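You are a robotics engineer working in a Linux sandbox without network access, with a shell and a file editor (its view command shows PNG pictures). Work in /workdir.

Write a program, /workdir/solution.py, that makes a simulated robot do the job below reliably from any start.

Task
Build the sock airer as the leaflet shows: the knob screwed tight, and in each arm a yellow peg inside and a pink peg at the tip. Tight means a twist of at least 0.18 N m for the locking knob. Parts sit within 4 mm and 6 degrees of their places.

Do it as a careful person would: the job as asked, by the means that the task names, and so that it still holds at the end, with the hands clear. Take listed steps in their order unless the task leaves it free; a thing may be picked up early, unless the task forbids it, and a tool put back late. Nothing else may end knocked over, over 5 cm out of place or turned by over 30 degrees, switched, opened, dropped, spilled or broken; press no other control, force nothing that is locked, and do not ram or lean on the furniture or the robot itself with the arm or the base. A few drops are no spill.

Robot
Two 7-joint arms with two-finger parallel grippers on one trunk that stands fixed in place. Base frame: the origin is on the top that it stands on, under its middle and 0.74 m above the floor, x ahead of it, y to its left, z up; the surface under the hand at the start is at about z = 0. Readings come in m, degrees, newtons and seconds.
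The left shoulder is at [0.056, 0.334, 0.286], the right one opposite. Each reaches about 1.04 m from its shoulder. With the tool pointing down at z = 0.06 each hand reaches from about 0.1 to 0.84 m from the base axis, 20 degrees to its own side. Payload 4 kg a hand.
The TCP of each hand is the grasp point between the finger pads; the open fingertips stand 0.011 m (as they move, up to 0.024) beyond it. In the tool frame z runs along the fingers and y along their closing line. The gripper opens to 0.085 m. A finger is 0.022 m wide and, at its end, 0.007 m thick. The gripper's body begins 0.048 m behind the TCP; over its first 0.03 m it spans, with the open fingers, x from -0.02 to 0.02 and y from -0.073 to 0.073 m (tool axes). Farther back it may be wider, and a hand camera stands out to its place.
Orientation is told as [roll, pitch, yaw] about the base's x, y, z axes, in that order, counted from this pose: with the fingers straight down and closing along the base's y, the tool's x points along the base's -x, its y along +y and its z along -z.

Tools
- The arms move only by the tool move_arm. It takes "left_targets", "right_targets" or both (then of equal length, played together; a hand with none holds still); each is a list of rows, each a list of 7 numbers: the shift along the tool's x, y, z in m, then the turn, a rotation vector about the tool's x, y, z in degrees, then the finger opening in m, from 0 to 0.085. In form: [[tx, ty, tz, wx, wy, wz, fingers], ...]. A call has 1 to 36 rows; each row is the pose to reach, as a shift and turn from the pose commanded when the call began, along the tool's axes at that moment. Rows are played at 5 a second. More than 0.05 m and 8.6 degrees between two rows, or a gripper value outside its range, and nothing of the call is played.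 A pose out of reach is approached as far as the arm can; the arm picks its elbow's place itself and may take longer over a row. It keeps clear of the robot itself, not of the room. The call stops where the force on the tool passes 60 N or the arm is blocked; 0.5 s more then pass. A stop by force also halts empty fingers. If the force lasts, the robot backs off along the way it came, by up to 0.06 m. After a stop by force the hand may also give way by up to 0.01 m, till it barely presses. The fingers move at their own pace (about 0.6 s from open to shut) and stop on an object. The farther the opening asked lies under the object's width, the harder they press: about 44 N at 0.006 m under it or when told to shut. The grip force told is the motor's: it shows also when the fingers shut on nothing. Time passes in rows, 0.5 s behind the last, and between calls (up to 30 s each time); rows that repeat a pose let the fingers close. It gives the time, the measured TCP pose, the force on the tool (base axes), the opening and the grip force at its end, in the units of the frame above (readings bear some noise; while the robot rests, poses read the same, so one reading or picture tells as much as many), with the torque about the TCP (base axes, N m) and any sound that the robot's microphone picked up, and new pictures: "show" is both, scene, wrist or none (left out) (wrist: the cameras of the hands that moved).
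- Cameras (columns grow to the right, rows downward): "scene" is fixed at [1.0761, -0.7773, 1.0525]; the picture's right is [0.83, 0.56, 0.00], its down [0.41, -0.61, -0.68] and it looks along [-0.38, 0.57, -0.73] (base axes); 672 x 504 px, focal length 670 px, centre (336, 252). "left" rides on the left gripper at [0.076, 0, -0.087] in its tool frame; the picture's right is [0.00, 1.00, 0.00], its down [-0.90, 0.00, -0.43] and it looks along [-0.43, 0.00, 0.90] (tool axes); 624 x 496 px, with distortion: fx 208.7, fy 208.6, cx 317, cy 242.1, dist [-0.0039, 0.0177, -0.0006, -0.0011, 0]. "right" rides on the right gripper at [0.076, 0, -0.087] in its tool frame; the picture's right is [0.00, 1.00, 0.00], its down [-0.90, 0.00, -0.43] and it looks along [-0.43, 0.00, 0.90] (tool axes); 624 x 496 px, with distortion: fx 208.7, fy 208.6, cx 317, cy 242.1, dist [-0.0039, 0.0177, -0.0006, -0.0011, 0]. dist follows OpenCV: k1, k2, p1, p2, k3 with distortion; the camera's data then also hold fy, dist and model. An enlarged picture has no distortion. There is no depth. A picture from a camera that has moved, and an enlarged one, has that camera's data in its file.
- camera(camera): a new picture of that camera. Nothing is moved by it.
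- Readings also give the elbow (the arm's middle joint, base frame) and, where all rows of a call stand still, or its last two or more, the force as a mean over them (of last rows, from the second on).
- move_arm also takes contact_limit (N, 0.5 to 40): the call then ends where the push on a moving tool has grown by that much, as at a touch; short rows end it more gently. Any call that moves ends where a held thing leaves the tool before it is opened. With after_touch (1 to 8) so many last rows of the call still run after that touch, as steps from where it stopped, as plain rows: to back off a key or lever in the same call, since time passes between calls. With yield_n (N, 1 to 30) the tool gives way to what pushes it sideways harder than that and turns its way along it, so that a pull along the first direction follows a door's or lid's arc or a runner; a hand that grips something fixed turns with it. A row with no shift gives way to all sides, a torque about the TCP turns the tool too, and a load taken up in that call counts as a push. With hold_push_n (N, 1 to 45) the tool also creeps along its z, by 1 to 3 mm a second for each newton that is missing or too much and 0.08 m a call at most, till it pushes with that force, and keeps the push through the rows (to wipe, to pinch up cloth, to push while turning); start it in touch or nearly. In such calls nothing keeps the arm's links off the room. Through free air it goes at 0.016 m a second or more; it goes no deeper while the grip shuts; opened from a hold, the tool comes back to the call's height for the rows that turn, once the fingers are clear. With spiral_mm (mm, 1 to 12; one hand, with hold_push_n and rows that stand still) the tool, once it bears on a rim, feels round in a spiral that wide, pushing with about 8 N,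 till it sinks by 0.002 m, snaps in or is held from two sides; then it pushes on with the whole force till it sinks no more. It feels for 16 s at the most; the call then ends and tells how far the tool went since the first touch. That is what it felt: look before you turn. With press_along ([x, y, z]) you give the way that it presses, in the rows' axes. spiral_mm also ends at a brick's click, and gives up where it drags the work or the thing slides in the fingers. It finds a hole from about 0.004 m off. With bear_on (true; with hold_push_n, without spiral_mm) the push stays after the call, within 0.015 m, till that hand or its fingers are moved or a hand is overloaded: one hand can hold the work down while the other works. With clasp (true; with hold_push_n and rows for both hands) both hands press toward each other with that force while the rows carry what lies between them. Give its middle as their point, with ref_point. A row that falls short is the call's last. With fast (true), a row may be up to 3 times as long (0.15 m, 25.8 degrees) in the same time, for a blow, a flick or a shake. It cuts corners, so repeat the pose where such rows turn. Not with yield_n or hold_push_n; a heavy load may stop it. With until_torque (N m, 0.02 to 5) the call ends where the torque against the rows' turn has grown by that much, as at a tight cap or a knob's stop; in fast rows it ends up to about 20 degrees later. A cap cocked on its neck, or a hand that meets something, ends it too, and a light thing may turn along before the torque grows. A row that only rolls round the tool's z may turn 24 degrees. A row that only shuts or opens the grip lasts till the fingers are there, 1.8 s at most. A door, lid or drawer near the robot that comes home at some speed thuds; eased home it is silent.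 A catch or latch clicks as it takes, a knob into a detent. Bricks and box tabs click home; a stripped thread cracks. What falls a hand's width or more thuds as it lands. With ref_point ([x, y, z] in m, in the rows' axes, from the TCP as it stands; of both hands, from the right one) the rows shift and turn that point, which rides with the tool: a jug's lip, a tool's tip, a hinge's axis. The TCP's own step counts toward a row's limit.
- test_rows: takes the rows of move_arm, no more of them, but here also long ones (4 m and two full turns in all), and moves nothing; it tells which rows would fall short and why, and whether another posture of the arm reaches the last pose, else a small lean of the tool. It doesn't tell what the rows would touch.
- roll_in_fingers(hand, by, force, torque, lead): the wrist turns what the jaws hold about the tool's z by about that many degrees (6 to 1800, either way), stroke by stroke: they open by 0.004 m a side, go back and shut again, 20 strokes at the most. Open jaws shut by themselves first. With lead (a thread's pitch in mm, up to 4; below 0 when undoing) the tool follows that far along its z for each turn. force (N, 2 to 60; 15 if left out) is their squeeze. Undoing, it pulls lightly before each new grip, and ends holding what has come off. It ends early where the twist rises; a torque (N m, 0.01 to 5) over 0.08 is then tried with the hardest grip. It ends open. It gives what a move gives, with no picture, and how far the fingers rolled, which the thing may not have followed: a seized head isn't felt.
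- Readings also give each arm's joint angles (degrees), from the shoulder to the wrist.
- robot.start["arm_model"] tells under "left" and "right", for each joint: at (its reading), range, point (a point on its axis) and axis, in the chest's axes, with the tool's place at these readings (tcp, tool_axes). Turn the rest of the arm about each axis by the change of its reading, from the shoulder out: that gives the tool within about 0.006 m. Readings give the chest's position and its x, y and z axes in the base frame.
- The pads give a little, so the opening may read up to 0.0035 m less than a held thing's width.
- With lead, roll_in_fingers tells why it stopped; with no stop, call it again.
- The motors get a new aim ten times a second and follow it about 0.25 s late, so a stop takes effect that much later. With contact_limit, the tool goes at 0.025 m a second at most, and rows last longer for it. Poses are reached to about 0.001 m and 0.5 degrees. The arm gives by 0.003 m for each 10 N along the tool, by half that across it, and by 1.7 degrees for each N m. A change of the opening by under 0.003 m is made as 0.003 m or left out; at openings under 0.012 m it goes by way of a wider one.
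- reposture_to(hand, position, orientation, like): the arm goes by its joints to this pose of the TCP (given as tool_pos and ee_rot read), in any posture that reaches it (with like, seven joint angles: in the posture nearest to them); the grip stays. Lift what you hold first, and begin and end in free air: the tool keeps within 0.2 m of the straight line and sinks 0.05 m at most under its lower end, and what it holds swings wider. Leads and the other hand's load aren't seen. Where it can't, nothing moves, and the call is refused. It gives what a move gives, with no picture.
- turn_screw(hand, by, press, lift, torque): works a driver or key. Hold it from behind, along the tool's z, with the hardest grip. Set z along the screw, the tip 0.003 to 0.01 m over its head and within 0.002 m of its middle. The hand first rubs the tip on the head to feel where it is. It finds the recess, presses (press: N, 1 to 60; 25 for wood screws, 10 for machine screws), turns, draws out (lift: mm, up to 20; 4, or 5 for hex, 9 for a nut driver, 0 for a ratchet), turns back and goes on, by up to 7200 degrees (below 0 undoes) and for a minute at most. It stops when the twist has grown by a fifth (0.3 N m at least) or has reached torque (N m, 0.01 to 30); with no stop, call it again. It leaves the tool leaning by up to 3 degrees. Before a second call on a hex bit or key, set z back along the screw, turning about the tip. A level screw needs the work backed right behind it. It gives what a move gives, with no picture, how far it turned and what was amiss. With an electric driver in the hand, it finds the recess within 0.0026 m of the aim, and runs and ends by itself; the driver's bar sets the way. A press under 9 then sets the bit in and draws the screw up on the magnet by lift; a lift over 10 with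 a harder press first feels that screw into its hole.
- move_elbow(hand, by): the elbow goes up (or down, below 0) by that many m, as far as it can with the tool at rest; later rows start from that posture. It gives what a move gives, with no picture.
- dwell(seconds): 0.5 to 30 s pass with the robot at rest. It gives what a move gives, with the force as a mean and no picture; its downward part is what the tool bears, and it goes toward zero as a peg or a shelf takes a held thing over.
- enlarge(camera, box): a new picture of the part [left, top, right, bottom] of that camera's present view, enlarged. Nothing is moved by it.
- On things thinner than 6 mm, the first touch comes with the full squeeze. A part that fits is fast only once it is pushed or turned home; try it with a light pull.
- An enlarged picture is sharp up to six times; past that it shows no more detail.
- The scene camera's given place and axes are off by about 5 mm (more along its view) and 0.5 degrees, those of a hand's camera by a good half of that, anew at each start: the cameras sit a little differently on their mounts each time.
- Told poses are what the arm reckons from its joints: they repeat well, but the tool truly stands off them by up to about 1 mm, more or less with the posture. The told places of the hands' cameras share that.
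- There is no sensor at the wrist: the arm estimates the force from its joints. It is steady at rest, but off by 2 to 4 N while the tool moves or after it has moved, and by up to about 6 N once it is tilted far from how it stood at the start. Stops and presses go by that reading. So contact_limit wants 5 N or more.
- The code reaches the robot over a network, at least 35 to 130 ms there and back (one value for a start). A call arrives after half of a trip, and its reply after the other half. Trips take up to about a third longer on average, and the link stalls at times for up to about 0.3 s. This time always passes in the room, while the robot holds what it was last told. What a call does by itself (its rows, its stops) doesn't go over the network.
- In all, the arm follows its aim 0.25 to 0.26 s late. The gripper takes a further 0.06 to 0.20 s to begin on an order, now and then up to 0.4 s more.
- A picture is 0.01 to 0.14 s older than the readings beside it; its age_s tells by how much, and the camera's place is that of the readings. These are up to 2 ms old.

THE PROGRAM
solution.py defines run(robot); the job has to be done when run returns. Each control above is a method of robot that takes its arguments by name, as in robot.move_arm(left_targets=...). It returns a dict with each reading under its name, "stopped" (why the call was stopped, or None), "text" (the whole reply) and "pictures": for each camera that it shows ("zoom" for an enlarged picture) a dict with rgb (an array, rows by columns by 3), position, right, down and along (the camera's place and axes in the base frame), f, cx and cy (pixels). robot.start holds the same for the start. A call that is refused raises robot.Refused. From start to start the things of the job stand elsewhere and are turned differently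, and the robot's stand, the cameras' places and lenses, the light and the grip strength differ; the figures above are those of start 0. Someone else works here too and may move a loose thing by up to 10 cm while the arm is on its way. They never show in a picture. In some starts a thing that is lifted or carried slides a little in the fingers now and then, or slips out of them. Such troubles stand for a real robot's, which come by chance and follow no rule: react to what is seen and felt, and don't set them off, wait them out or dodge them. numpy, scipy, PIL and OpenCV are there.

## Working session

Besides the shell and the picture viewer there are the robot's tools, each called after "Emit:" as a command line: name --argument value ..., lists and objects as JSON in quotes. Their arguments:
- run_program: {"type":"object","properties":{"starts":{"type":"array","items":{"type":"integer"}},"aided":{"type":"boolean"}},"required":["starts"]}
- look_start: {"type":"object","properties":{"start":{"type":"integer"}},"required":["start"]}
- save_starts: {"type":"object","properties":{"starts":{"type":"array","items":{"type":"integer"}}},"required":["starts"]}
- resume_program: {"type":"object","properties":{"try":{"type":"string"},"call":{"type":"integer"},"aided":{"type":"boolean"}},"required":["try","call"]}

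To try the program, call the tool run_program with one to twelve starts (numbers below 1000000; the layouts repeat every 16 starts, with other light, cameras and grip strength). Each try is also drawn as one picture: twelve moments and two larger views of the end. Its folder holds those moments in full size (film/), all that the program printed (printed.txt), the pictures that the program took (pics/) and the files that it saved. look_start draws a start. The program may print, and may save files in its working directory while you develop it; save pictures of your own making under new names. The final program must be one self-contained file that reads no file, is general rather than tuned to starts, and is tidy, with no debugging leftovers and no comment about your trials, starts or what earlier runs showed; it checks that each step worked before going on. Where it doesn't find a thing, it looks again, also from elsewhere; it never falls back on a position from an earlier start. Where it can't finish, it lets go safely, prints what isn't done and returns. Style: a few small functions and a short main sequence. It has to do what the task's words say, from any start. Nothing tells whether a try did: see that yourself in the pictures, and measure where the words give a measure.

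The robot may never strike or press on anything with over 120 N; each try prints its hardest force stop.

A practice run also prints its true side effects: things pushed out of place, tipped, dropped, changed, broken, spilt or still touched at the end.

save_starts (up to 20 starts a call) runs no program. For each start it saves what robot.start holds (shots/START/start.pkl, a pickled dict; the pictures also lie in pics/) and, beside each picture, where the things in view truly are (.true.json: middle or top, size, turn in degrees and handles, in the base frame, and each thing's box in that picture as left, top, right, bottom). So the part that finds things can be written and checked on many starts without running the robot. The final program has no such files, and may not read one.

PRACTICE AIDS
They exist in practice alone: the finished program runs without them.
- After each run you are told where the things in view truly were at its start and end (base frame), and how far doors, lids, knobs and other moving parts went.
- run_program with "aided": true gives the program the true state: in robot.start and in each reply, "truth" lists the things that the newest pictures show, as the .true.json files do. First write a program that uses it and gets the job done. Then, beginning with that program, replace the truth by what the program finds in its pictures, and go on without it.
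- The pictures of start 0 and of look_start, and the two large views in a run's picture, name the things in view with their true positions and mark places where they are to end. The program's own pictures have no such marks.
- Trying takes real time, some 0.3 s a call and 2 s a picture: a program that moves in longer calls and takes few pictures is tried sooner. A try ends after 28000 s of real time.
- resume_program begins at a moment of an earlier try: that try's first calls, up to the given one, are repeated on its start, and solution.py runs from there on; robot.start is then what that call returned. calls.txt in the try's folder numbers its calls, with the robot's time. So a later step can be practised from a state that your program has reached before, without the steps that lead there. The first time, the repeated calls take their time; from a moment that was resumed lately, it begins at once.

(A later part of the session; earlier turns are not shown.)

```bash
cd /workdir && cat src/00_head* src/10_geometry* src/15_models*
```

```text
"""Builds the sock airer: hub, six arms, locking knob, six yellow and six pink pegs.

Every thing is a solid model that is fitted to the edges in the hand cameras' pictures. A part is
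gripped where there is room, passed to the other hand if it lies the wrong way up, measured against
its seat in one picture, pushed home and looked at again. Poses are 4 x 4 matrices in the base frame,
in metres; the models' dimensions are in millimetres.
"""
import contextlib
import itertools
from collections import namedtuple
from functools import cached_property, lru_cache

import cv2
import numpy as np
from scipy import ndimage
from scipy.spatial import ConvexHull
from scipy.spatial.transform import Rotation

MM = 0.001
X, Y, Z = np.eye(3)
DOWN = np.diag([-1.0, 1.0, -1.0])


# ---------------------------------------------------------------- rigid motions

def turn(axis, degrees):
    """Rotation matrix about an axis."""
    return cv2.Rodrigues(unit(axis) * np.radians(degrees))[0]


def rotvec(R):
    return Rotation.from_matrix(R).as_rotvec()


def unit(v):
    v = np.asarray(v, float)
    return v / np.maximum(np.linalg.norm(v, axis=-1, keepdims=True), 1e-12)


def pose(position=(0, 0, 0), R=np.eye(3)):
    T = np.eye(4)
    T[:3, :3], T[:3, 3] = R, position
    return T


def upright(position, yaw=0.0):
    return pose(position, turn(Z, yaw))


def levelled(T, z):
    """The pose set upright at a height."""
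    return upright((*T[:2, 3], z), yaw_of(T))


def pointing(position, z):
    """Some pose whose z axis has the given direction."""
    z = unit(z)
    y = unit(np.cross(z, X if abs(z[0]) < 0.9 else Y))
    return pose(position, np.c_[np.cross(y, z), y, z])


def inverse(T):
    return pose(-T[:3, :3].T @ T[:3, 3], T[:3, :3].T)


def apply(T, points):
    return np.asarray(points) @ T[:3, :3].T + T[:3, 3]


def shifted(T, by):
    """The pose moved by a vector of the base frame."""
    return pose(T[:3, 3] + by, T[:3, :3])


def swung(T, point, axis, degrees):
    """The pose turned about an axis through a point."""
    return pose(point, turn(axis, degrees)) @ shifted(T, -point)


def nudged(T, x):
    """The pose shifted by x[:3] and turned about its own origin by x[3:], in base axes."""
    return pose(T[:3, 3] + x[:3], cv2.Rodrigues(np.array(x[3:], float))[0] @ T[:3, :3])


def difference(A, B):
    """The nudge that takes pose B to pose A."""
    return np.r_[A[:3, 3] - B[:3, 3], rotvec(A[:3, :3] @ B[:3, :3].T)]


def gap(A, B):
    """Distance in metres and angle in degrees between two poses."""
    x = difference(A, B)
    return np.linalg.norm(x[:3]), np.degrees(np.linalg.norm(x[3:]))


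def yaw_of(T):
    return np.degrees(np.arctan2(T[1, 0], T[0, 0]))


def tilt_of(T):
    return np.degrees(np.arccos(np.clip(T[2, 2], -1, 1)))


# ---------------------------------------------------------------- solids

Edges = namedtuple("Edges", "points along n1 n2 sharp")


class Solid:
    """A union of convex pieces, each given by its corners in mm.

    Rims are the outlines of holes in flat faces, counter-clockwise as seen from outside.
    """

    def __init__(self, pieces, rims=(), step=2.0):
        self.hulls = [ConvexHull(np.asarray(piece) * MM) for piece in pieces]
        self.rims, self.step = [np.asarray(rim) * MM for rim in rims], step * MM
        planes = [np.unique(hull.equations.round(6), axis=0) for hull in self.hulls]
        self.planes = np.vstack(planes)
        self.first_plane = np.cumsum([0] + [len(p) for p in planes[:-1]])
        self.corners = np.vstack([hull.points[hull.vertices] for hull in self.hulls])
        self.middle, self.half = (self.corners.min(axis=0) + self.corners.max(axis=0)) / 2, np.ptp(self.corners, axis=0) / 2
        self.radius = np.linalg.norm(self.corners - self.middle, axis=1).max()

    def distance(self, points):
        """Signed distance of points from the solid; outside it is a lower bound."""
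        height = points @ self.planes[:, :3].T + self.planes[:, 3]
        return np.maximum.reduceat(height, self.first_plane, axis=1).min(axis=1)

    def nearest(self, points, limit):
        """The least distance of the points from the solid, up to a limit."""
        points = points[np.all(np.abs(points - self.middle) < self.half + max(limit, 0), axis=1)]
        return min(limit, self.distance(points).min()) if len(points) else limit

    def hides(self, points, eye, margin=0.0):
        """Whether the solid, grown by a margin, lies between each point and the eye."""
        height = points @ self.planes[:, :3].T + self.planes[:, 3] - margin
        slope = (eye - points) @ self.planes[:, :3].T
        slope[np.abs(slope) < 1e-12] = 1e-12
        crossing = -height / slope
        enter = np.maximum.reduceat(np.where(slope < 0, crossing, 0.0), self.first_plane, axis=1)
        leave = np.minimum.reduceat(np.where(slope > 0, crossing, 1.0), self.first_plane, axis=1)
        return np.any(np.minimum(leave, 1.0) > np.maximum(enter, 0.0), axis=1)

    def _sample(self, lines):
        rows = []
        for a, b, n1, n2 in lines:
            count = int(np.ceil(np.linalg.norm(b - a) / self.step))
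            rows += [np.r_[a + (b - a) * (k + 0.5) / count, (b - a) / count, n1, n2] for k in range(count)]
        return np.array(rows).reshape(-1, 4, 3)

    @cached_property
    def edges(self):
        """Points along the outer edges, each with its stretch of edge and the two faces' normals."""
        lines = []
        for hull in self.hulls:
            normals = hull.equations[:, :3]
            for i, k in np.ndindex(hull.neighbors.shape):
                j = hull.neighbors[i, k]
                if i < j and normals[i] @ normals[j] < 0.99999:
                    lines.append((*hull.points[np.delete(hull.simplices[i], k)], normals[i], normals[j]))
        rows = self._sample(lines)
        points, _, n1, n2 = rows.transpose(1, 0, 2)
        free = np.minimum(self.distance(points + MM * (0.2 * n1 - 0.05 * n2)),
                          self.distance(points + MM * (0.2 * n2 - 0.05 * n1))) > 0
        sharp = np.sum(n1 * n2, axis=1)[free] < np.cos(np.radians(35))
        rims = self._sample((a, b, *[unit(np.cross(rim[1] - rim[0], rim[2] - rim[1]))] * 2)
                            for rim in self.rims for a, b in zip(rim, np.roll(rim, -1, axis=0)))
        return Edges(*np.vstack([rows[free], rims]).transpose(1, 0, 2), np.r_[sharp, np.ones(len(rims), bool)])

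    @cached_property
    def skin(self):
        """Corners and edge points, thinned out: they stand for the solid in tests for room."""
        points = np.vstack([self.corners, self.edges.points])
        return points[np.sort(np.unique(np.round(points / self.step), axis=0, return_index=True)[1])]


def rect(x0, x1, half_y, z):
    return np.array([[x0, -half_y, z], [x1, -half_y, z], [x1, half_y, z], [x0, half_y, z]], float)


def box(x0, x1, y0, y1, z0, z1):
    return np.array([[x, y, z] for x in (x0, x1) for y in (y0, y1) for z in (z0, z1)], float)


def loft(*sections):
    """Corners of a stack of rectangles (x0, x1, half_y, z)."""
    return np.vstack([rect(*section) for section in sections])


def lathe(*profile, sides=24):
    """Corners of a stack of regular polygons (radius, z); a hexagon's radius goes to its flats."""
    angle = (np.arange(sides) + 0.5) * 2 * np.pi / sides
    scale = 1 / np.cos(np.pi / 6) if sides == 6 else 1.0
    return np.vstack([np.c_[scale * r * np.cos(angle), scale * r * np.sin(angle), np.full(sides, z)]
                      for r, z in profile])


def rounded(corners, radius):
    """Corners of a box with rounded edges."""
    octant = [[np.cos(a) * np.cos(e), np.sin(a) * np.cos(e), np.sin(e)]
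              for e in np.radians([0, 30, 60]) for a in np.radians([0, 30, 60, 90])] + [Z]
    outward = np.sign(corners - corners.mean(axis=0))
    return np.vstack([c + radius * s * (np.array(octant) - 1) for c, s in zip(corners, outward)])


def sixfold(corners):
    return [corners @ turn(Z, 60 * k).T for k in range(6)]


def tray(half_x, half_y):
    """Floor and four walls."""
    return [box(-half_x + 3, half_x - 3, -half_y + 3, half_y - 3, 0, 4)] + [
        piece * flip for flip in (1, [-1, -1, 1])
        for piece in (box(half_x - 5, half_x, -half_y, half_y, 3, 14), box(-half_x, half_x, half_y - 5, half_y, 3, 14))]


# ---------------------------------------------------------------- the things

COLLAR_TOP, STUD_TOP, HUB_HEIGHT, BAR_HEIGHT, SOCKET_RADIUS = 104.6, 154.4, 26.0, 10.0, 22.75
INNER_HOLE, OUTER_HOLE = 49.9, 91.8
SLOTS = [(x, y) for x in (-5, 40, 85) for y in (-66, -22, 22, 66)]
HOLDER_TOP = 38.0

STAND_PIECES = [lathe((78, 0), (79.4, 0.8), (80, 2.4), (80, 8.4), (79.4, 9.8), (78, 10.4), (9, 16.4), sides=48),
                lathe((9, 12), (9, 102)), lathe((15, 100.6), (15, COLLAR_TOP)),
                lathe((7.5, 104.4), (7.5, 127.8), (5.5, 130.4), sides=6), lathe((4, 129), (4, 152.4), (3, STUD_TOP))]
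STAND, HEXAGON, STUD = Solid(STAND_PIECES), Solid(STAND_PIECES[3:4], step=1), Solid(STAND_PIECES[4:], step=1)
HUB = Solid([lathe((15.25, 0), (15.25, HUB_HEIGHT), sides=6)] + sixfold(box(12, 30.75, -8, 8, 0, HUB_HEIGHT)),
            [lathe((7.8, HUB_HEIGHT), sides=6), lathe((7.8, 0), sides=6)[::-1]]
            + sixfold(rect(SOCKET_RADIUS - 6.5, SOCKET_RADIUS + 6.5, 6.5, HUB_HEIGHT)))
ARM = Solid([[[x, side * y, z] for x, y in ((-6, 7), (36, 9.5), (101.8, 9.5), (106.8, 5))
              for side in (-1, 1) for z in (0, BAR_HEIGHT)],
             loft((-5, 5, 5, 1), (-5, 5, 5, -18), (-3.55, 3.55, 3.55, -21))],
            [rect(x - 7.1, x + 7.1, 4.6, z)[::way] for x in (INNER_HOLE, OUTER_HOLE)
             for z, way in ((BAR_HEIGHT, 1), (0, -1))])
KNOB = Solid([lathe((27, 0), (27, 4), sides=48), lathe((16.5, 1), (16.5, 22), (12, 26), sides=32)])
PEG = Solid([rounded(box(-10.5, 10.5, -6, 6, 0, 15), 2),
             loft((-6.5, 6.5, 4, 1), (-6.5, 6.5, 4, -24), (-3.55, 3.55, 2.75, -33))], step=1.5)
PEG_TRAY = Solid(tray(137.5, 112.5) + [box(-26, 106, -90, 90, 30, HOLDER_TOP)]
                 + [box(-26, 106, y - 2, y + 2, 3, 31) for y in (-88, 88)],
                 [rect(x - 4.6, x + 4.6, 7.1, HOLDER_TOP) + [0, y, 0] for x, y in SLOTS], step=6)
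ARM_TRAY = Solid(tray(147.5, 97.5) + [box(-130, 130, y - 4, y + 4, 3, 28) for y in (-30, 50)], step=6)
LEAFLET = Solid([loft((-195, 2, 210, 0), (-160, -150, 210, 265))], step=10)
COLUMN, UPPER_ARM, FOREARM = (Solid([lathe((radius, -40), (radius, length + 40), sides=10)], step=20)
                              for radius, length in ((52, 286), (85, 421), (60, 314)))


def fingertip(opening):
    """How far the fingertips stand beyond the TCP, in mm, at an opening in mm."""
    return 24 - 57.15 + np.sqrt(57.15 ** 2 - (opening / 2 - 5.85) ** 2)


@lru_cache(maxsize=None)
def gripper(opening):
    """The hand in its tool frame at an opening in whole mm: fingers, palm, cameras and wrist."""
    tip, y = fingertip(opening), opening / 2
    finger = [box(-11, 11, y, y + 6.5, tip - 37.5, tip),
              np.vstack([box(-7.5, 7.5, y + 6, y + 11, tip - 38, tip - 6), box(-7.5, 7.5, y + 6, y + 13.5, tip - 38, tip - 11)]),
              np.vstack([box(-14, 14, y, y + 16, tip - 38, tip - 36), box(-14, 14, y, y + 31, tip - 52, tip - 46)]),
              np.vstack([box(-14, 14, y + 18, y + 31, tip - 52, tip - 48), box(-14, 14, 45, 68, -95, -70)]),
              np.vstack([box(-18, 18, y, y + 14, tip - 48, tip - 44), box(-20, 20, 6, 20, -88, -70)])]
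    body = [loft((-18, 18, 18, -49), (-20, 20, 42, -80), (-20, 20, 42, -100)),
            lathe((34, -98), (40, -108), (40, -290), sides=10), box(-53, -28, -15, 15, -120, -83),
            box(36, 82, -46, 46, -160, -136), loft((72, 97, 13, -104), (36, 75, 13, -128), (84, 88, 13, -92))]
    return Solid(finger + [piece * [1, -1, 1] for piece in finger] + body, step=5)


class Body:
    """A thing in the room: its solid, its pose and, where it has a telling one, its colour."""

    def __init__(self, solid, T, colour=None):
        self.solid, self.T, self.colour = solid, T, colour

    @property
    def middle(self):
        return apply(self.T, self.solid.middle)

    @property
    def bottom(self):
        return apply(self.T, self.solid.corners)[:, 2].min()

    def at(self, T):
        return Body(self.solid, T, self.colour)


def separation(body, others, limit):
    """The least distance from a body to the others, up to a limit."""
    least, local = limit, inverse(body.T)
    for other in others:
        D = local @ other.T
        outside = np.maximum(np.abs(apply(D, other.solid.middle) - body.solid.middle) - body.solid.half, 0)
        if np.linalg.norm(outside) < other.solid.radius + limit:
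            least = body.solid.nearest(apply(D, other.solid.skin), least)
            least = other.solid.nearest(apply(inverse(D), body.solid.skin), least)
    return least


def clearance(body, others, limit):
    """The least distance from a body to the others and to the table, up to a limit."""
    return separation(body, others, min(limit, body.bottom))
```

```bash
cd /workdir && cat src/20_vision* src/30_kinematics*
```

```text
# ---------------------------------------------------------------- pictures and model fitting

def ramp(value, low, high):
    return np.clip((value - low) / (high - low), 0, 1)


class View:
    """A picture without distortion or colour cast, its camera's pose, and the hands that stood in the way."""

    def __init__(self, picture, mount, white, hands):
        axes = Rotation.from_matrix(np.c_[picture["right"], picture["down"], picture["along"]]).as_matrix()
        self.told = pose(picture["position"], axes)
        self.T, self.hands = self.told @ mount, list(hands)
        self.f, self.centre = picture["f"], np.array([picture["cx"], picture["cy"]]) - 0.5
        self.image = cv2.GaussianBlur(np.minimum(picture["rgb"] / white, 255 / white.max()).astype(np.float32), (0, 0), 0.8)
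        self.glare = (picture["rgb"].min(axis=2) > 222).astype(np.float32)
        self.size = np.array(self.image.shape[1::-1])
        self.tints, self.patch_lists, self.ridge_maps = {}, {}, {}

    @property
    def eye(self):
        return self.T[:3, 3]

    def project(self, points):
        p = apply(inverse(self.T), points)
        return self.f * p[..., :2] / np.maximum(p[..., 2:], 1e-3) + self.centre

    def shows(self, uv, border=4):
        return np.all((uv > border) & (uv < self.size - 1 - border), axis=-1)

    def pixels_per_mm(self, point):
        return self.f * MM / np.linalg.norm(point - self.eye)

    def rays(self, uv):
        uv = np.asarray(uv, float)
        return unit(np.concatenate([(uv - self.centre) / self.f, np.ones_like(uv[..., :1])], axis=-1) @ self.T[:3, :3].T)

    def ground(self, uv, z):
        """Where the pixels' rays come down to a height."""
        rays = self.rays(uv)
        return self.eye + rays * (z - self.eye[2]) / np.minimum(rays[..., 2:], -0.05)

    def cover(self, bodies, margin):
        """A coarse mask of the pixels whose view of the table the bodies block."""
        uv = np.stack(np.meshgrid(*(np.arange(0, length, 4) + 1.5 for length in self.size)), axis=2)
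        mask = hidden(self.ground(uv, 0.0).reshape(-1, 3), self.eye, bodies, margin).reshape(uv.shape[:2])
        return np.kron(mask, np.ones((4, 4), bool))[:self.size[1], :self.size[0]]

    @cached_property
    def tone(self):
        """A picture in which the green table is dark, grey things lighter and white ones lightest."""
        r, g = np.log(self.image[..., 0] + 12), np.log(self.image[..., 1] + 12)
        return r + 1.5 * np.minimum(r - g, 0.1)

    def ridges(self, slack):
        """At half size and for twelve directions: how surely an edge runs that way within slack pixels."""
        if slack not in self.ridge_maps:
            small = cv2.pyrDown(self.image)
            gx, gy = (cv2.Sobel(small, -1, *order) / (8 * (small.mean(axis=2, keepdims=True) + 40)) for order in ((1, 0), (0, 1)))
            whole = np.sum(gx ** 2 + gy ** 2, axis=2) + 1e-9
            across = [np.sum((gx * np.cos(a) - gy * np.sin(a)) ** 2, axis=2) for a in np.radians(np.arange(0, 180, 15))]
            sure = [ramp(part / whole, 0.8, 0.93) * whole / (whole + 0.05 ** 2) for part in across]
            self.ridge_maps[slack] = np.array([cv2.GaussianBlur(cv2.dilate(layer, np.ones((3, 3)), iterations=slack // 2),
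                                                                (0, 0), 0.5 + slack / 3) for layer in sure])
        return self.ridge_maps[slack]

    def tint(self, colour):
        """For each pixel, from 0 to 1, how surely it has that colour."""
        if colour not in self.tints:
            r, g, b = np.moveaxis(self.image / (self.image.max(axis=2, keepdims=True) + 12), 2, 0)
            tint = {"yellow": lambda: ramp(np.minimum(g, 2 * r - g) - b, 0.16, 0.23),
                    "pink": lambda: ramp(np.minimum(2 * (r - g), r + b - 2 * g), 0.11, 0.17),
                    "blue": lambda: ramp(b - np.maximum(r, g), 0.1, 0.22)}[colour]().astype(np.float32)
            glare = self.image.min(axis=2) > 205
            self.tints[colour] = np.where(glare, cv2.morphologyEx(tint, cv2.MORPH_CLOSE, np.ones((9, 9))), tint)
        return self.tints[colour]

    def mask(self, colour):
        """The pixels that surely have a colour, with thin lines across it closed."""
        sure = cv2.blur(self.tint(colour), (2, 2))
        return cv2.morphologyEx(sure, cv2.MORPH_CLOSE, np.ones((1 + 2 * round(0.002 * self.f),) * 2)) > 0.75

    def patches(self, colour):
        """Far points along the rays of some pixels of a colour, and for each the number of its patch."""
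        if colour not in self.patch_lists:
            labels = ndimage.label(self.mask(colour))[0][::5, ::5]
            self.patch_lists[colour] = self.eye + self.rays(5 * np.argwhere(labels)[:, ::-1]), labels[labels > 0]
        return self.patch_lists[colour]


def sample(image, uv):
    uv = uv.astype(np.float32)
    return cv2.remap(image, uv[..., 0], uv[..., 1], cv2.INTER_LINEAR, borderMode=cv2.BORDER_REPLICATE)


def hidden(points, eye, bodies, margin=0.5 * MM):
    """Whether any of the bodies lies between each point and the eye."""
    result = np.zeros(len(points), bool)
    rays = points - eye
    for body in bodies:
        along = np.clip((rays @ (body.middle - eye)) / np.sum(rays * rays, axis=1), 0, 1)
        near = np.linalg.norm(eye + along[:, None] * rays - body.middle, axis=1) < body.solid.radius + margin
        near &= ~result
        if near.any():
            local = inverse(body.T)
            result[near] = body.solid.hides(apply(local, points[near]), apply(local, eye), margin)
    return result


def coverage(body, view, others):
    """The share that a body explains of the patches of its colour that it touches, apart from its like and the hands."""
    if not body.colour:
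        return 1.0
    points, numbers = view.patches(body.colour)
    inside = hidden(points, view.eye, [body], 0.8 * MM)
    rest = points[np.isin(numbers, numbers[inside]) & ~inside]
    stray = ~hidden(rest, view.eye, [*view.hands, *(other for other in others if other.colour == body.colour)], 2 * MM)
    return inside.sum() / max(inside.sum() + stray.sum(), 1)


def visible_edges(body, view, others):
    """The body's edge points that the view should show, and which of them are on an outline."""
    edges, eye = body.solid.edges, apply(inverse(body.T), view.eye)
    sight = unit(eye - edges.points)
    face1, face2 = np.sum(sight * edges.n1, axis=1), np.sum(sight * edges.n2, axis=1)
    outline = face1 * face2 < 0
    i = np.flatnonzero(outline | (edges.sharp & (np.minimum(face1, face2) > 0.08)))
    i = i[view.shows(view.project(apply(body.T, edges.points[i])))]
    i = i[~body.solid.hides(edges.points[i], eye, -0.03 * MM)]
    i = i[~hidden(apply(body.T, edges.points[i]), view.eye, [*others, *view.hands])]
    return i, outline[i]


Match = namedtuple("Match", "slope offset weight found length normal")


def match_edges(body, view, visible, sigma):
    """Looks across each visible edge point for the picture's edge, some sigma pixels to either side.

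    Gives the pixels that the point moves for a nudge of the body, the pixels that it should move,
    a weight, how well an edge was found there (0 to 1), the pixels of edge that it stands for and its normal.
    """
    (i, outline), edges, R = visible, body.solid.edges, body.T[:3, :3]
    points = apply(body.T, edges.points[i])
    uv = view.project(points)
    tangent = view.project(points + edges.along[i] @ R.T) - uv
    length, tangent = np.linalg.norm(tangent, axis=1), unit(tangent)
    normal = tangent[:, ::-1] * [-1, 1]
    local = apply(inverse(view.T), points)
    slope = np.c_[normal, -np.sum(normal * local[:, :2], axis=1) / local[:, 2]] @ view.T[:3, :3].T
    slope *= view.f / local[:, 2:]
    outward = np.where(np.sum(slope * ((edges.n1 + edges.n2)[i] @ R.T), axis=1) < 0, -1, 1)[:, None]
    normal, slope = normal * outward, slope * outward

    steps = np.arange(-int(2.5 * sigma + 4), int(2.5 * sigma + 4) + 1)
    line = uv[:, None] + steps[:, None] * normal[:, None]
    profile = sum(sample(view.image, line + k * tangent[:, None]) for k in (-1.5, 0, 1.5)) / 3
    gradient = np.linalg.norm(profile[:, 2:] - profile[:, :-2], axis=2) / 2
    before, here, after = gradient[:, :-2], gradient[:, 1:-1], gradient[:, 2:]
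    peak = (here >= before) & (here > after)
    offset = steps[2:-2] + peak * 0.5 * (before - after) / np.minimum(before - 2 * here + after, -1e-6)
    contrast = (here / (profile[:, 2:-2].mean(axis=2) + 40)) ** 2
    found = contrast / (contrast + 0.025 ** 2)
    if body.colour:
        tint, glare = sample(view.tint(body.colour), line), sample(view.glare, line)
        inner, outer, maybe = tint[:, :-4], tint[:, 4:], np.maximum(0.1 + 0.9 * tint, 0.6 * glare)
        found = np.where(outline[:, None], np.maximum(found * maybe[:, :-4] * (1 - 0.4 * outer), inner - outer),
                         found * np.maximum(maybe[:, :-4], maybe[:, 4:]))
        length *= 1 - 0.8 * glare[:, np.abs(steps) <= 4].min(axis=1)
    found = found * peak * np.exp(-0.5 * (offset / sigma) ** 2)
    best = np.arange(len(i)), found.argmax(axis=1)
    length = np.minimum(length, 20) * np.where(outline, 1.0, 0.6)
    return Match(np.c_[slope, np.cross(points - body.T[:3, 3], slope)], offset[best],
                 found[best] * length / (8 * sigma ** 2), found[best], length, normal)


def robust_step(slope, offset, weight, sigma, stiffness, pull):
    """The nudge that best explains the edge offsets, against a spring that pulls to the prior pose."""
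    x = np.zeros(slope.shape[1])
    for k in range(3):
        w = weight / (1 + ((offset - slope @ x) / (sigma * (1.5, 0.8, 0.5)[k])) ** 2)
        x = np.linalg.solve(slope.T @ (slope * w[:, None]) + stiffness, slope.T @ (w * offset) + stiffness @ pull)
    return x


def spring(mm, degrees, axes=np.eye(3)):
    """Stiffness of a prior on a pose, from its spread along and about the given axes."""
    spread = np.r_[np.broadcast_to(mm, 3) * MM, np.radians(np.broadcast_to(degrees, 3))]
    both = np.kron(np.eye(2), axes)
    return both @ np.diag(spread ** -2.0) @ both.T


def search_widths(first, last):
    count = int(np.ceil(np.log(first / last) / np.log(1.6)))
    return [first, *np.geomspace(first, last, count + 1), last]


class Fit(namedtuple("Fit", "T score seen weakest covered", defaults=(0, 0, 0, 1))):
    """A pose and what speaks for it.

    Score is the share of the visible edges found there, and weakest that share in the worst direction.
    Seen is the length of edge in view, in mm. Covered is the share of the colour there that is explained.
    """

    @property
    def evidence(self):
        return (self.score * self.covered ** 2 - 0.35) * self.seen


def slide(body, view, others, reach, count=1):
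    """Slides the body across the view, by up to reach (mm), to places where its edges roughly meet the picture's."""
    (i, outline), edges, scale = visible_edges(body, view, others), body.solid.edges, view.pixels_per_mm(body.middle)
    if not len(i):
        return []
    uv, ahead = (view.project(apply(body.T, edges.points[i] + k * edges.along[i])) for k in (0, 1))
    way = np.rint(np.arctan2(*(ahead - uv).T) / np.pi * 12).astype(int) % 12
    length = np.linalg.norm(ahead - uv, axis=1) / scale * np.where(outline, 1.0, 0.6)
    shifts = np.array(list(itertools.product(np.arange(-reach, reach + 0.1, 1.25), repeat=2)))
    x, y = np.clip(np.rint((uv + scale * shifts[:, None]) / 2).astype(int), 0, view.size // 2 - 1).T
    score = length @ view.ridges(round(0.45 * scale))[way[:, None], y, x] / length.sum()
    places = []
    for _ in range(count):
        best = score.argmax()
        places.append(Fit(shifted(body.T, view.T[:3, :2] @ shifts[best] * MM), score[best], length.sum()))
        score[np.linalg.norm(shifts - shifts[best], axis=1) < 2] = 0
    return places


def fit(body, views, others=(), stiffness=spring(5, 10), search=2.0):
    """Fits the body's pose to the edges in the views, looking up to about twice search (mm) away."""
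    moved, finest = body.at(body.T), 0.15 if len(views) == 1 else 0.3
    for k, width in enumerate(search_widths(search, finest)):
        if k % 2 == 0:
            shown = [(view, visible_edges(moved, view, others)) for view in views]
            shown = [(view, visible) for view, visible in shown if len(visible[0])]
        if not shown:
            return Fit(body.T)
        scales = [view.pixels_per_mm(moved.middle) for view, _ in shown]
        sigmas = [max(width * scale, 1.2) for scale in scales]
        matches = [match_edges(moved, view, visible, sigma) for (view, visible), sigma in zip(shown, sigmas)]
        slope, offset, weight, found, length, normal = (np.concatenate(column) for column in zip(*matches))
        counts = [len(m.offset) for m in matches]
        moved.T = nudged(moved.T, robust_step(slope, offset, weight, np.repeat(sigmas, counts), stiffness,
                                              difference(body.T, moved.T)))
    shares = np.linalg.solve((normal.T * length) @ normal + 0.01 * np.eye(2), (normal.T * length * found) @ normal)
    return Fit(moved.T, found @ length / length.sum(), np.sum(length / np.repeat(scales, counts)),
               np.linalg.eigvals(shares).real.min(), coverage(moved, views[0], others))


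def best_fit(body, starts, views, others, stiffness, search, enough=1.0):
    """The best of the fits from several starting poses; it stops at one that is good enough."""
    fits = []
    for T in starts:
        fits.append(fit(body.at(T), views, others, stiffness, search))
        if min(fits[-1].score, fits[-1].covered) >= enough:
            break
    return max(fits, key=lambda found: found.evidence, default=Fit(body.T))


def refit(body, view, others, stiffness, reach, besides=()):
    """Fits a body that should be within reach (mm) of its pose, or of one of some other poses besides."""
    ray, slid = unit(body.middle - view.eye), []
    give = stiffness[:3, :3] @ ray / (ray @ stiffness[:3, :3] @ ray)
    for T in (body.T, *besides):
        for found in slide(body.at(T), view, others, reach, 3):
            start = shifted(found.T, -ray * (give @ (found.T[:3, 3] - T[:3, 3])))
            slid.append(found._replace(T=start, covered=coverage(body.at(start), view, others) ** 0.5))
    starts = [found.T for found in sorted(slid, key=lambda found: -found.evidence)[:5 + len(besides) // 8]]
    return best_fit(body, [body.T, *starts], [view], others, stiffness, 1.5, 0.93)


def calibrate(body, views, stiffness):
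    """How a hand camera truly sits against its told place, from its views of one body at rest."""
    mount, moved = np.eye(4), body.at(body.T)
    both = np.block([[stiffness, np.zeros((6, 6))], [np.zeros((6, 6)), spring(4, 0.3)]])
    for width in search_widths(8.0, 0.25):
        columns = []
        for view in views:
            view.T = view.told @ mount
            sigma = max(width * view.pixels_per_mm(moved.middle), 1.2)
            m = match_edges(moved, view, visible_edges(moved, view, ()), sigma)
            R, lever = view.told[:3, :3], np.cross(np.eye(3), view.eye - moved.T[:3, 3])
            carried = np.block([[R, lever @ R], [np.zeros((3, 3)), R]])
            columns.append((np.c_[m.slope, -m.slope @ carried], m.offset, m.weight, np.full(len(m.offset), sigma)))
        x = robust_step(*map(np.concatenate, zip(*columns)), both,
                        np.r_[difference(body.T, moved.T), difference(np.eye(4), mount)])
        moved.T, mount = nudged(moved.T, x[:6]), nudged(mount, x[6:])
    for view in views:
        view.T = view.told @ mount
    return mount, moved.T


# ---------------------------------------------------------------- arm kinematics

def turns(axis, radians):
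    """Rotation matrices about one axis for an array of angles."""
    K = np.cross(np.eye(3), axis)
    a = np.asarray(radians)[..., None, None]
    return np.eye(3) + np.sin(a) * K + (1 - np.cos(a)) * (K @ K)


class Kinematics:
    """Forward and inverse kinematics of one arm, for many postures at once."""

    def __init__(self, start, side):
        model = start["arm_model"][side]
        chest = pose(start["chest position"], np.array(start["chest axes"]).T)
        self.limit = np.array(model["range"], float)
        self.axes = unit(model["axis"]) @ chest[:3, :3].T
        self.points = apply(chest, model["point"])
        self.tool = chest @ pose(model["tcp"], np.array(model["tool_axes"]).T)
        tool, points, axes = self.forward(-np.array([model["at"]]))
        self.tool, self.points, self.axes = tool[0], points[0], axes[0]
        self.sign = np.sign(self.axes[:, 1] + self.axes[:, 2])
        self.shoulder = np.r_[self.points[0, :2], self.points[1, 2]]
        self.upper, self.fore, self.hand = np.diff([*self.points[[1, 3, 5], 2], self.tool[2, 3]])

    def forward(self, q):
        """Tool poses, joint places and joint axes for postures in degrees."""
        R, p = np.tile(np.eye(3), (len(q), 1, 1)), np.zeros((len(q), 3))
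        points, axes = [], []
        for axis, point, angle in zip(self.axes, self.points, np.radians(q).T):
            points.append(R @ point + p)
            axes.append(R @ axis)
            R = R @ turns(axis, angle)
            p = points[-1] - R @ point
        T = np.tile(np.eye(4), (len(q), 1, 1))
        T[:, :3, :3], T[:, :3, 3] = R, p
        return T @ self.tool, np.stack(points, 1), np.stack(axes, 1)

    def settle(self, q, T, steps=3):
        """Moves postures onto tool poses by the least joint motion, as the robot does."""
        for _ in range(steps):
            now, points, axes = self.forward(q)
            error = np.c_[T[:, :3, 3] - now[:, :3, 3], rotvec(T[:, :3, :3] @ now[:, :3, :3].transpose(0, 2, 1))]
            J = np.concatenate([np.cross(axes, now[:, None, :3, 3] - points), axes], axis=2)
            move = J @ np.linalg.solve(J.transpose(0, 2, 1) @ J + 1e-5 * np.eye(6), error[..., None])
            q = q + np.clip(np.degrees(move[..., 0]), -20, 20)
        return q

    def solve(self, T, swivel):
        """Postures for tool poses, with the elbow swung from straight up by so many degrees."""
        reach = self.wrists(T)
        length = np.clip(np.linalg.norm(reach, axis=1, keepdims=True), 0.15, self.upper + self.fore - 0.002)
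        u = unit(reach)
        up = unit(Z - u * u[:, 2:])
        out = np.cos(np.radians(swivel))[:, None] * up + np.sin(np.radians(swivel))[:, None] * np.cross(u, up)
        ahead = (self.upper ** 2 - self.fore ** 2 + length ** 2) / (2 * length)
        elbow = ahead * u + np.sqrt(self.upper ** 2 - ahead ** 2) * out
        R, q = np.tile(np.eye(3), (len(T), 1, 1)), []
        for link in (elbow, length * u - elbow, T[:, :3, 2]):
            d = np.einsum("nij,ni->nj", R, unit(link))
            way = np.where(np.sum(d[:, :2] * u[:, :2], axis=1) < -0.1 * np.hypot(d[:, 0], d[:, 1]), -1, 1) if not q else 1
            q += [np.arctan2(way * d[:, 1], way * d[:, 0]), way * np.arccos(np.clip(d[:, 2], -1, 1))]
            R = R @ turns(Z, q[-2]) @ turns(Y, q[-1])
        rest = R.transpose(0, 2, 1) @ T[:, :3, :3] @ self.tool[:3, :3].T
        q.append(np.arctan2(rest[:, 1, 0], rest[:, 0, 0]))
        return self.settle(np.degrees(np.stack(q, 1)) * self.sign, T)

    def margin(self, q, T):
        """Degrees that postures keep from the joints' ends; negative where the pose is missed."""
        missed = np.linalg.norm(self.forward(q)[0][:, :3, 3] - T[:, :3, 3], axis=1) > 0.002
        room = np.minimum(q - self.limit[:, 0], self.limit[:, 1] - q)
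        room[:, 3] = np.minimum(room[:, 3], q[:, 3] - 14)
        return np.where(missed, -90.0, room.min(axis=1))

    def wrists(self, T):
        """Where the wrist stands from the shoulder for tool poses."""
        return T[:, :3, 3] - self.hand * T[:, :3, 2] - self.shoulder

    def stretch(self, T):
        return np.linalg.norm(self.wrists(T), axis=1)

    def within(self, T, near, far):
        """Tool poses moved level, as far as needed, so that the wrist keeps between two distances."""
        wrist, moved = self.wrists(T), T.copy()
        level = np.sqrt(np.maximum(np.clip(self.stretch(T), near, far) ** 2 - wrist[:, 2] ** 2, 0.01))
        moved[:, :2, 3] += unit(wrist[:, :2]) * level[:, None] - wrist[:, :2]
        return moved

    def strain(self, T):
        """A rough cost of tool poses near the table: leaning, stretching and rolling to the wrist's end."""
        stretch, lean = self.stretch(T), np.degrees(np.arccos(np.clip(-T[:, 2, 2], -1, 1)))
        rolled = -np.sum(unit(T[:, :2, 0]) * unit(self.wrists(T)[:, :2]), axis=1)
        cost = (lean / 25) ** 2 + 4 * (ramp(rolled, 0.7, 1) + ramp(stretch, 0.66, 0.72) + ramp(-stretch, -0.33, -0.27))
        return np.where((lean > 56) | (stretch > 0.72) | (stretch < 0.27), np.inf, cost)
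```

```bash
cd /workdir && cat src/40_hand* src/45_parts*
```

```text
# ---------------------------------------------------------------- hands

OPEN = 85
CAMERA = pose((0.076, 0, -0.087), np.c_[Y, unit([-0.903, 0, -0.43]), unit([-0.43, 0, 0.903])])


class Trouble(Exception):
    """A step did not go as planned."""


class Slipped(Trouble):
    """The fingers have shut on nothing where they held a part."""


def back(T, distance):
    """The tool pose drawn back along the fingers."""
    return shifted(T, -distance * T[:3, 2])


def straight(A, B, step=0.045):
    """Rows on the straight way from pose A to pose B, without A."""
    length, angle = gap(A, B)
    count = max(1, int(np.ceil(max(length / step, angle / 8.2))))
    return [nudged(A, difference(B, A) * k / count) for k in range(1, count + 1)]


def through(poses):
    """Rows on straight ways from the first pose through the others."""
    return [T for A, B in zip(poses, poses[1:]) if not np.allclose(A, B) for T in straight(A, B)]


def swings(A, B):
    """Two ways from pose A to pose B that turn about the vertical, one each way round."""
    D = B[:3, :3] @ A[:3, :3].T
    yaw = np.degrees(np.arctan2(D[1, 0] - D[0, 1], D[0, 0] + D[1, 1]))
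    rest = difference(pose(B[:3, 3], turn(Z, -yaw) @ B[:3, :3]), A)
    for angle in np.radians([yaw, yaw - np.copysign(360, yaw)]):
        count = 1 + int(max(np.linalg.norm(rest[:3]) / 0.04, np.hypot(angle, np.linalg.norm(rest[3:])) / 0.135))
        yield [nudged(nudged(A, rest * s), np.r_[0, 0, 0, 0, 0, angle * s]) for s in np.linspace(0, 1, count + 1)]


class Hand:
    """One arm with its gripper and its camera. Openings are in mm."""

    def __init__(self, robot, readings, side):
        self.robot, self.readings, self.side = robot, readings, side
        self.kinematics, self.lens = Kinematics(robot.start, side), robot.start["pictures"][side]
        self.column = Body(COLUMN, pose(self.kinematics.shoulder * [1, 1, 0]))
        self.mount, self.white, self.calibrated = np.eye(4), np.ones(3), False
        self.asked, self.held, self.hold, self.other = OPEN, None, None, None

    def call(self, control, **arguments):
        reply = getattr(self.robot, control)(**arguments)
        self.readings.update(reply)
        if self.held:
            self.held.T = self.T @ self.hold
        return reply

    def read(self, name):
        return np.array(self.readings[f"{self.side}_{name}"], float)

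    @property
    def T(self):
        return pose(self.read("tool_pos"), Rotation.from_euler("xyz", self.read("ee_rot"), True).as_matrix() @ DOWN)

    @property
    def opening(self):
        return int(np.clip(round(float(self.read("opening")) / MM), 0, OPEN))

    @property
    def force(self):
        return self.read("wrist_force")

    def limbs(self, q):
        """The forearm and the upper arm in a posture."""
        joints = self.kinematics.forward(q[None])[1][0]
        shoulder, elbow, wrist = self.kinematics.shoulder, joints[3], joints[5]
        return [Body(FOREARM, pointing(elbow, wrist - elbow)), Body(UPPER_ARM, pointing(shoulder, elbow - shoulder))]

    @property
    def bodies(self):
        return [Body(gripper(self.opening), self.T), *self.limbs(self.read("joint angles")), self.column]

    def lookout(self, inward=-30, pitch=0):
        """A high pose ahead of the shoulder, turned toward the other hand by so many degrees."""
        ahead = turn(Z, inward if self.side == "right" else -inward)
        return pose(self.column.T[:3, 3] + ahead @ [0.42 + pitch / 500, 0, 0.36], ahead @ turn(Z, 180) @ DOWN @ turn(Y, pitch))

    @cached_property
    def parked_bodies(self):
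        return [Body(gripper(OPEN), self.lookout()), *self.limbs(self.postures([self.lookout()])[0]), self.column]

    def take(self, part):
        """From now on the part rides with the tool, where it is now."""
        self.held, self.hold = part, inverse(self.T) @ part.T

    def play(self, poses, opening=None, **options):
        """Moves through the poses; gives the reason if the robot stopped on the way."""
        self.asked = self.asked if opening is None else min(opening, OPEN)
        for first in range(0, len(poses), 36):
            rows = [[*map(float, np.r_[D[:3, 3], np.degrees(rotvec(D[:3, :3]))]), self.asked * MM]
                    for D in inverse(self.T) @ np.array(poses[first:first + 36])]
            stopped = self.call("move_arm", **{f"{self.side}_targets": rows}, **options)["stopped"]
            if self.held and self.opening < 4:
                raise Slipped("the part slipped out of the fingers")
            if stopped:
                return stopped
        return None

    def line(self, T, step=0.045, **options):
        return self.play(straight(self.T, T, step), **options)

    def trim(self, T):
        """Goes to a pose nearby and takes out the small error that a move leaves."""
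        for _ in range(3):
            length, angle = gap(T, self.T)
            if length < 0.35 * MM and angle < 0.3:
                break
            self.line(T)

    def fingers(self, opening):
        self.play([self.T], opening)

    def postures(self, poses):
        """Postures that reach the first pose and go on to the others, the easiest first."""
        swivels = np.array([0.0, -20, 20, -40, 40, -65, 65])
        T = np.repeat(poses[0][None], len(swivels), axis=0)
        first = q = self.kinematics.solve(T, swivels)
        margin = self.kinematics.margin(q, T)
        for following in poses[1:]:
            q = self.kinematics.settle(q, T := np.repeat(following[None], len(q), axis=0), 4)
            margin = np.minimum(margin, self.kinematics.margin(q, T))
        return [first[i] for i in np.argsort(np.abs(swivels) / 4 - np.minimum(margin, 20)) if margin[i] > 5]

    def room(self, T, q, obstacles, limit):
        """How far the arm and what it holds keep from the obstacles in a pose and posture."""
        moving = [Body(gripper(max(self.opening, self.asked)), T)] + ([self.held.at(T @ self.hold)] if self.held else [])
        return min(*(clearance(body, [*obstacles, self.column], limit) for body in moving),
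                   *(clearance(body, obstacles, limit) for body in self.limbs(q)))

    def routes(self, goal):
        """Rows to the goal, over the things on the table or else direct, with the wrist kept in reach."""
        start, stretch = self.T, self.kinematics.stretch
        ends = stretch(np.array([start, goal]))
        for lead, height in itertools.product((0, 0.1), (0.23, 0.32, 0.42, 0.0)):
            first, last = (back(T, lead * (T[2, 3] < 0.2)) for T in (start, goal))
            for swing in swings(*(shifted(T, Z * max(0, height - T[2, 3])) for T in (first, last))):
                way = [start]
                for T in (first, *self.kinematics.within(np.array(swing), min(0.3, *ends), max(0.69, *ends)), last):
                    if min(np.dot(gap(T, end), (1, MM)) for end in (way[-1], goal)) > 0.002:
                        way.append(T)
                yield through([*way, goal])

    def route(self, goal, obstacles, onward):
        """The first route on which the joints stay in range and nothing is touched, or None."""
        begin = self.read("joint angles")
        allowed = self.room(self.T, begin, obstacles, 0.012)
        for rows in self.routes(goal):
            poses = rows + through([goal, *onward])
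            postures = [begin]
            for T in poses:
                postures.append(self.kinematics.settle(postures[-1][None], T[None], 2)[0])
            margins = self.kinematics.margin(np.array(postures), np.array([self.T, *poses]))
            if margins[1:].min() < min(3, margins[0] - 1) or np.abs(np.diff(postures, axis=0)).max() > 30:
                continue
            least = min(allowed, self.room(goal, postures[len(rows)], obstacles, 0.012)) - 0.002
            if all(self.room(T, q, obstacles, 0.012) > max(least, min(0, allowed - 0.002)) for T, q in zip(rows, postures[1:])):
                return rows
        return None

    def travel(self, goal, things, opening=None, onward=()):
        """Goes to a pose in free air, in a posture from which the onward poses can be reached."""
        obstacles = [thing for thing in things if thing is not self.held] + self.other.bodies
        self.asked = self.asked if opening is None or self.held else min(opening, OPEN)
        rows = self.route(goal, obstacles, onward)
        if rows is None:
            self.change_posture(goal, obstacles, onward)
            rows = self.route(goal, obstacles, onward)
        if rows is None or self.play(rows) or gap(self.T, goal)[0] > 0.005:
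            raise Trouble(f"the {self.side} hand found no way to its goal")

    def change_posture(self, goal, obstacles, onward):
        """Goes by the joints, high over the table, to a posture that suits the goal."""
        def high(T):
            return self.kinematics.within(shifted(T, Z * max(0, 0.36 - T[2, 3]))[None], 0.33, 0.66)[0]

        self.play(self.route(high(self.T), obstacles, ()) or [])
        above = high(goal)
        for q in self.postures([above, goal, *onward]):
            if self.room(above, q, obstacles, 0.02) > 0.015:
                try:
                    self.call("reposture_to", hand=self.side, position=above[:3, 3].tolist(), like=q.tolist(),
                              orientation=Rotation.from_matrix(above[:3, :3] @ DOWN).as_euler("xyz", True).tolist())
                    return
                except self.robot.Refused:
                    continue

    def look(self, point=None, radius=1.0):
        """A picture of the surroundings of a point, or of all that the camera sees."""
        x, y, depth = Z if point is None else apply(inverse(self.T @ CAMERA @ self.mount), point)
        size, scale = np.array(self.lens["rgb"].shape[1::-1]), self.lens["f"] / max(depth, 0.02)
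        half = size / size[1] * np.clip(np.inf if point is None else radius * scale, size[1] / 12, size[1] / 2)
        centre = np.clip([x * scale + self.lens["cx"], y * scale + self.lens["cy"]], half, size - half)
        reply = self.call("enlarge", camera=self.side, box=[int(v) for v in np.r_[centre - half, centre + half]])
        return View(reply["pictures"]["zoom"], self.mount, self.white, self.bodies[:1] + self.other.bodies)

    def vantages(self, point, distance, things, pitches=(0, -25, 20, -45)):
        """Tool poses from which the camera sees a point clear of the fingers, the handiest first."""
        poses = []
        for yaw, pitch in itertools.product(range(0, 360, 30), pitches):
            R = turn(Z, yaw) @ DOWN @ turn(Y, pitch)
            poses.append(pose(point - R @ (distance * unit([-0.2, 0, 1]) + CAMERA[:3, 3]), R))
        poses = np.array(poses)
        cost = self.kinematics.strain(poses) + [gap(T, self.T)[1] / 60 for T in poses]
        obstacles = [thing for thing in things if thing not in (self.held, self.other.held)] + self.other.parked_bodies
        for i in np.argsort(cost)[:np.isfinite(cost).sum()]:
            if any(self.room(poses[i], q, obstacles, 0.02) > 0.015 for q in self.postures([poses[i]])[:2]):
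                yield poses[i]
# ---------------------------------------------------------------- parts, their grips and their seats

Grasp = namedtuple("Grasp", "T width cost family")
Offset = namedtuple("Offset", "aside above angle spin")
Site = namedtuple("Site", "centre across up half_across half_up width cost")


class Kind:
    """One kind of part, with lengths in mm.

    Spins are the turns that leave it the same. Entry is how far it goes into its seat, under a push of up to
    force newtons, and shorts are how far from home the hand may leave it. From there it is driven home
    with the fingertips at a point and an opening.
    """

    def __init__(self, name, solid, colour, count, spins, sites, entry, force, shorts, drive):
        self.name, self.solid, self.colour, self.count, self.sites = name, solid, colour, count, sites
        self.spins = [upright((0, 0, 0), 360 * k / spins) for k in range(spins)]
        self.entry, self.force, self.shorts, self.drive = entry * MM, force, np.array(shorts) * MM, drive

    @cached_property
    def grasps(self):
        """Tool poses in the part's frame: all round each pair of faces, with the pads at several depths.

        Those cost more in which the pads cover little, or the camera sees a peg end-on.
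        """
        result = []
        for number, site in enumerate(self.sites):
            face = np.array([a * site.half_across * site.across + b * site.half_up * site.up
                             for a, b in itertools.product(np.linspace(-0.9, 0.9, 10), repeat=2)])
            closing = np.cross(site.across, site.up)
            for angle, y in itertools.product(range(0, 360, 15), (1, -1)):
                z = turn(closing, angle) @ -site.up
                R = np.c_[np.cross(y * closing, z), y * closing, z]
                for aside, depth in itertools.product((0, -7, 7), (-1, 1.5, 3.5, 5.5, 8, 12)):
                    covered = np.mean((np.abs(face @ R[:, 0] - aside) < 11) & (face @ z < depth))
                    tcp = (site.centre + R @ [aside, 0, depth - fingertip(site.width)]) * MM
                    if covered > 0.28:
                        cost = site.cost + 4 * (1 - covered) ** 2 + 0.1 * abs(aside) + 0.02 * abs(depth - 5.5)
                        if self.solid is PEG:
                            cost += 2 * ramp(abs(unit(tcp + R @ CAMERA[:3, 3] + Z * 0.03)[2]), 0.9, 0.98)
                        result.append(Grasp(pose(tcp, R), round(site.width), cost, (number, angle, y)))
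        return result

    @cached_property
    def grasp_table(self):
        return np.array([g.T for g in self.grasps]), np.array([g.cost for g in self.grasps])


def around(count, z, half_across, half_up, width, cost=0.0):
    """Gripping sites across a part's upright axis, in evenly spread directions."""
    return [Site(Z * z, turn(Z, 180 * k / count) @ Y, Z, half_across, half_up, width, cost) for k in range(count)]


PEG_SITES = [Site(Z * 7.5, X, Z, 9.5, 6.5, 12, 0), Site(Z * 7.5, Y, Z, 5, 6.5, 21, 0.6),
             Site(Z * -16, X, Z, 6.5, 8, 8, 0.6), Site(Z * -16, Y, Z, 4, 8, 13, 0.6), Site(Z * -9, X, Y, 3.5, 2.7, 48, 4)]
ARM_SITES = [*(Site(X * x + Z * 5, X, Z, 11, 5, width, cost)
               for x, width, cost in ((8, 16, 1.5), (47, 19, 0), (68, 19, 0.8), (90, 19, 1.6))),
             *(Site(X * x + Z * 5, X, Y, 11, 9, 10, cost) for x, cost in ((22, 0.4), (47, 0), (70, 0.3), (94, 0.6))),
             *(Site(X * x + Z * 5, X, turn(X, roll) @ Z, 11, 1.5, 21.5, 4) for x in (47, 68) for roll in (-28, 28)),
             *around(2, -11, 5, 7, 10, 1.5)]
KNOB_SITES = around(6, 15, 3, 7, 33) + around(6, 2, 3, 2, 54, 1.5)

HUBS = Kind("hub", HUB, "blue", 1, 6, around(3, 17, 8, 9, 61.5), 25.8, 10, [0], ((0, 0, 26), 20))
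ARMS = Kind("arm", ARM, None, 6, 1, ARM_SITES, 21, 9, [0], ((6, 0, 10), 0))
KNOBS = Kind("locking knob", KNOB, "blue", 1, 12, KNOB_SITES, 13.8, 6, [7.8], ((0, 0, 12), 48))
YELLOW_PEGS = Kind("yellow peg", PEG, "yellow", 6, 2, PEG_SITES, 33, 24, [0, 9], ((0, 0, 15), 0))
PINK_PEGS = Kind("pink peg", PEG, "pink", 6, 2, PEG_SITES, 33, 24, [0, 9], ((0, 0, 15), 0))
KINDS = [HUBS, ARMS, KNOBS, YELLOW_PEGS, PINK_PEGS]


class Part(Body):
    def __init__(self, kind, T):
        super().__init__(kind.solid, T, kind.colour)
        self.kind, self.mishaps = kind, 0


class Seat:
    """A place for a part on the body that takes it: a position in mm and a turn, in that body's frame."""

    def __init__(self, kind, holder, position, yaw=0.0):
        self.kind, self.holder, self.part, self.home, self.drives = kind, holder, None, False, 0
        self.place = upright((0, 0, 0), yaw) @ pose(np.array(position) * MM)

    @property
    def T(self):
        return self.holder.T @ self.place

    def offset(self, T):
        """How a part at a pose stands to the seat: metres aside, metres above, degrees turned, and the nearest spin."""
        spin = min(self.kind.spins, key=lambda spin: gap(T, self.T @ spin)[1])
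        shift = T[:3, 3] - self.T[:3, 3]
        return Offset(np.linalg.norm(shift[:2]), shift[2], tilt_of(T) if self.kind is KNOBS else gap(T, self.T @ spin)[1], spin)
```

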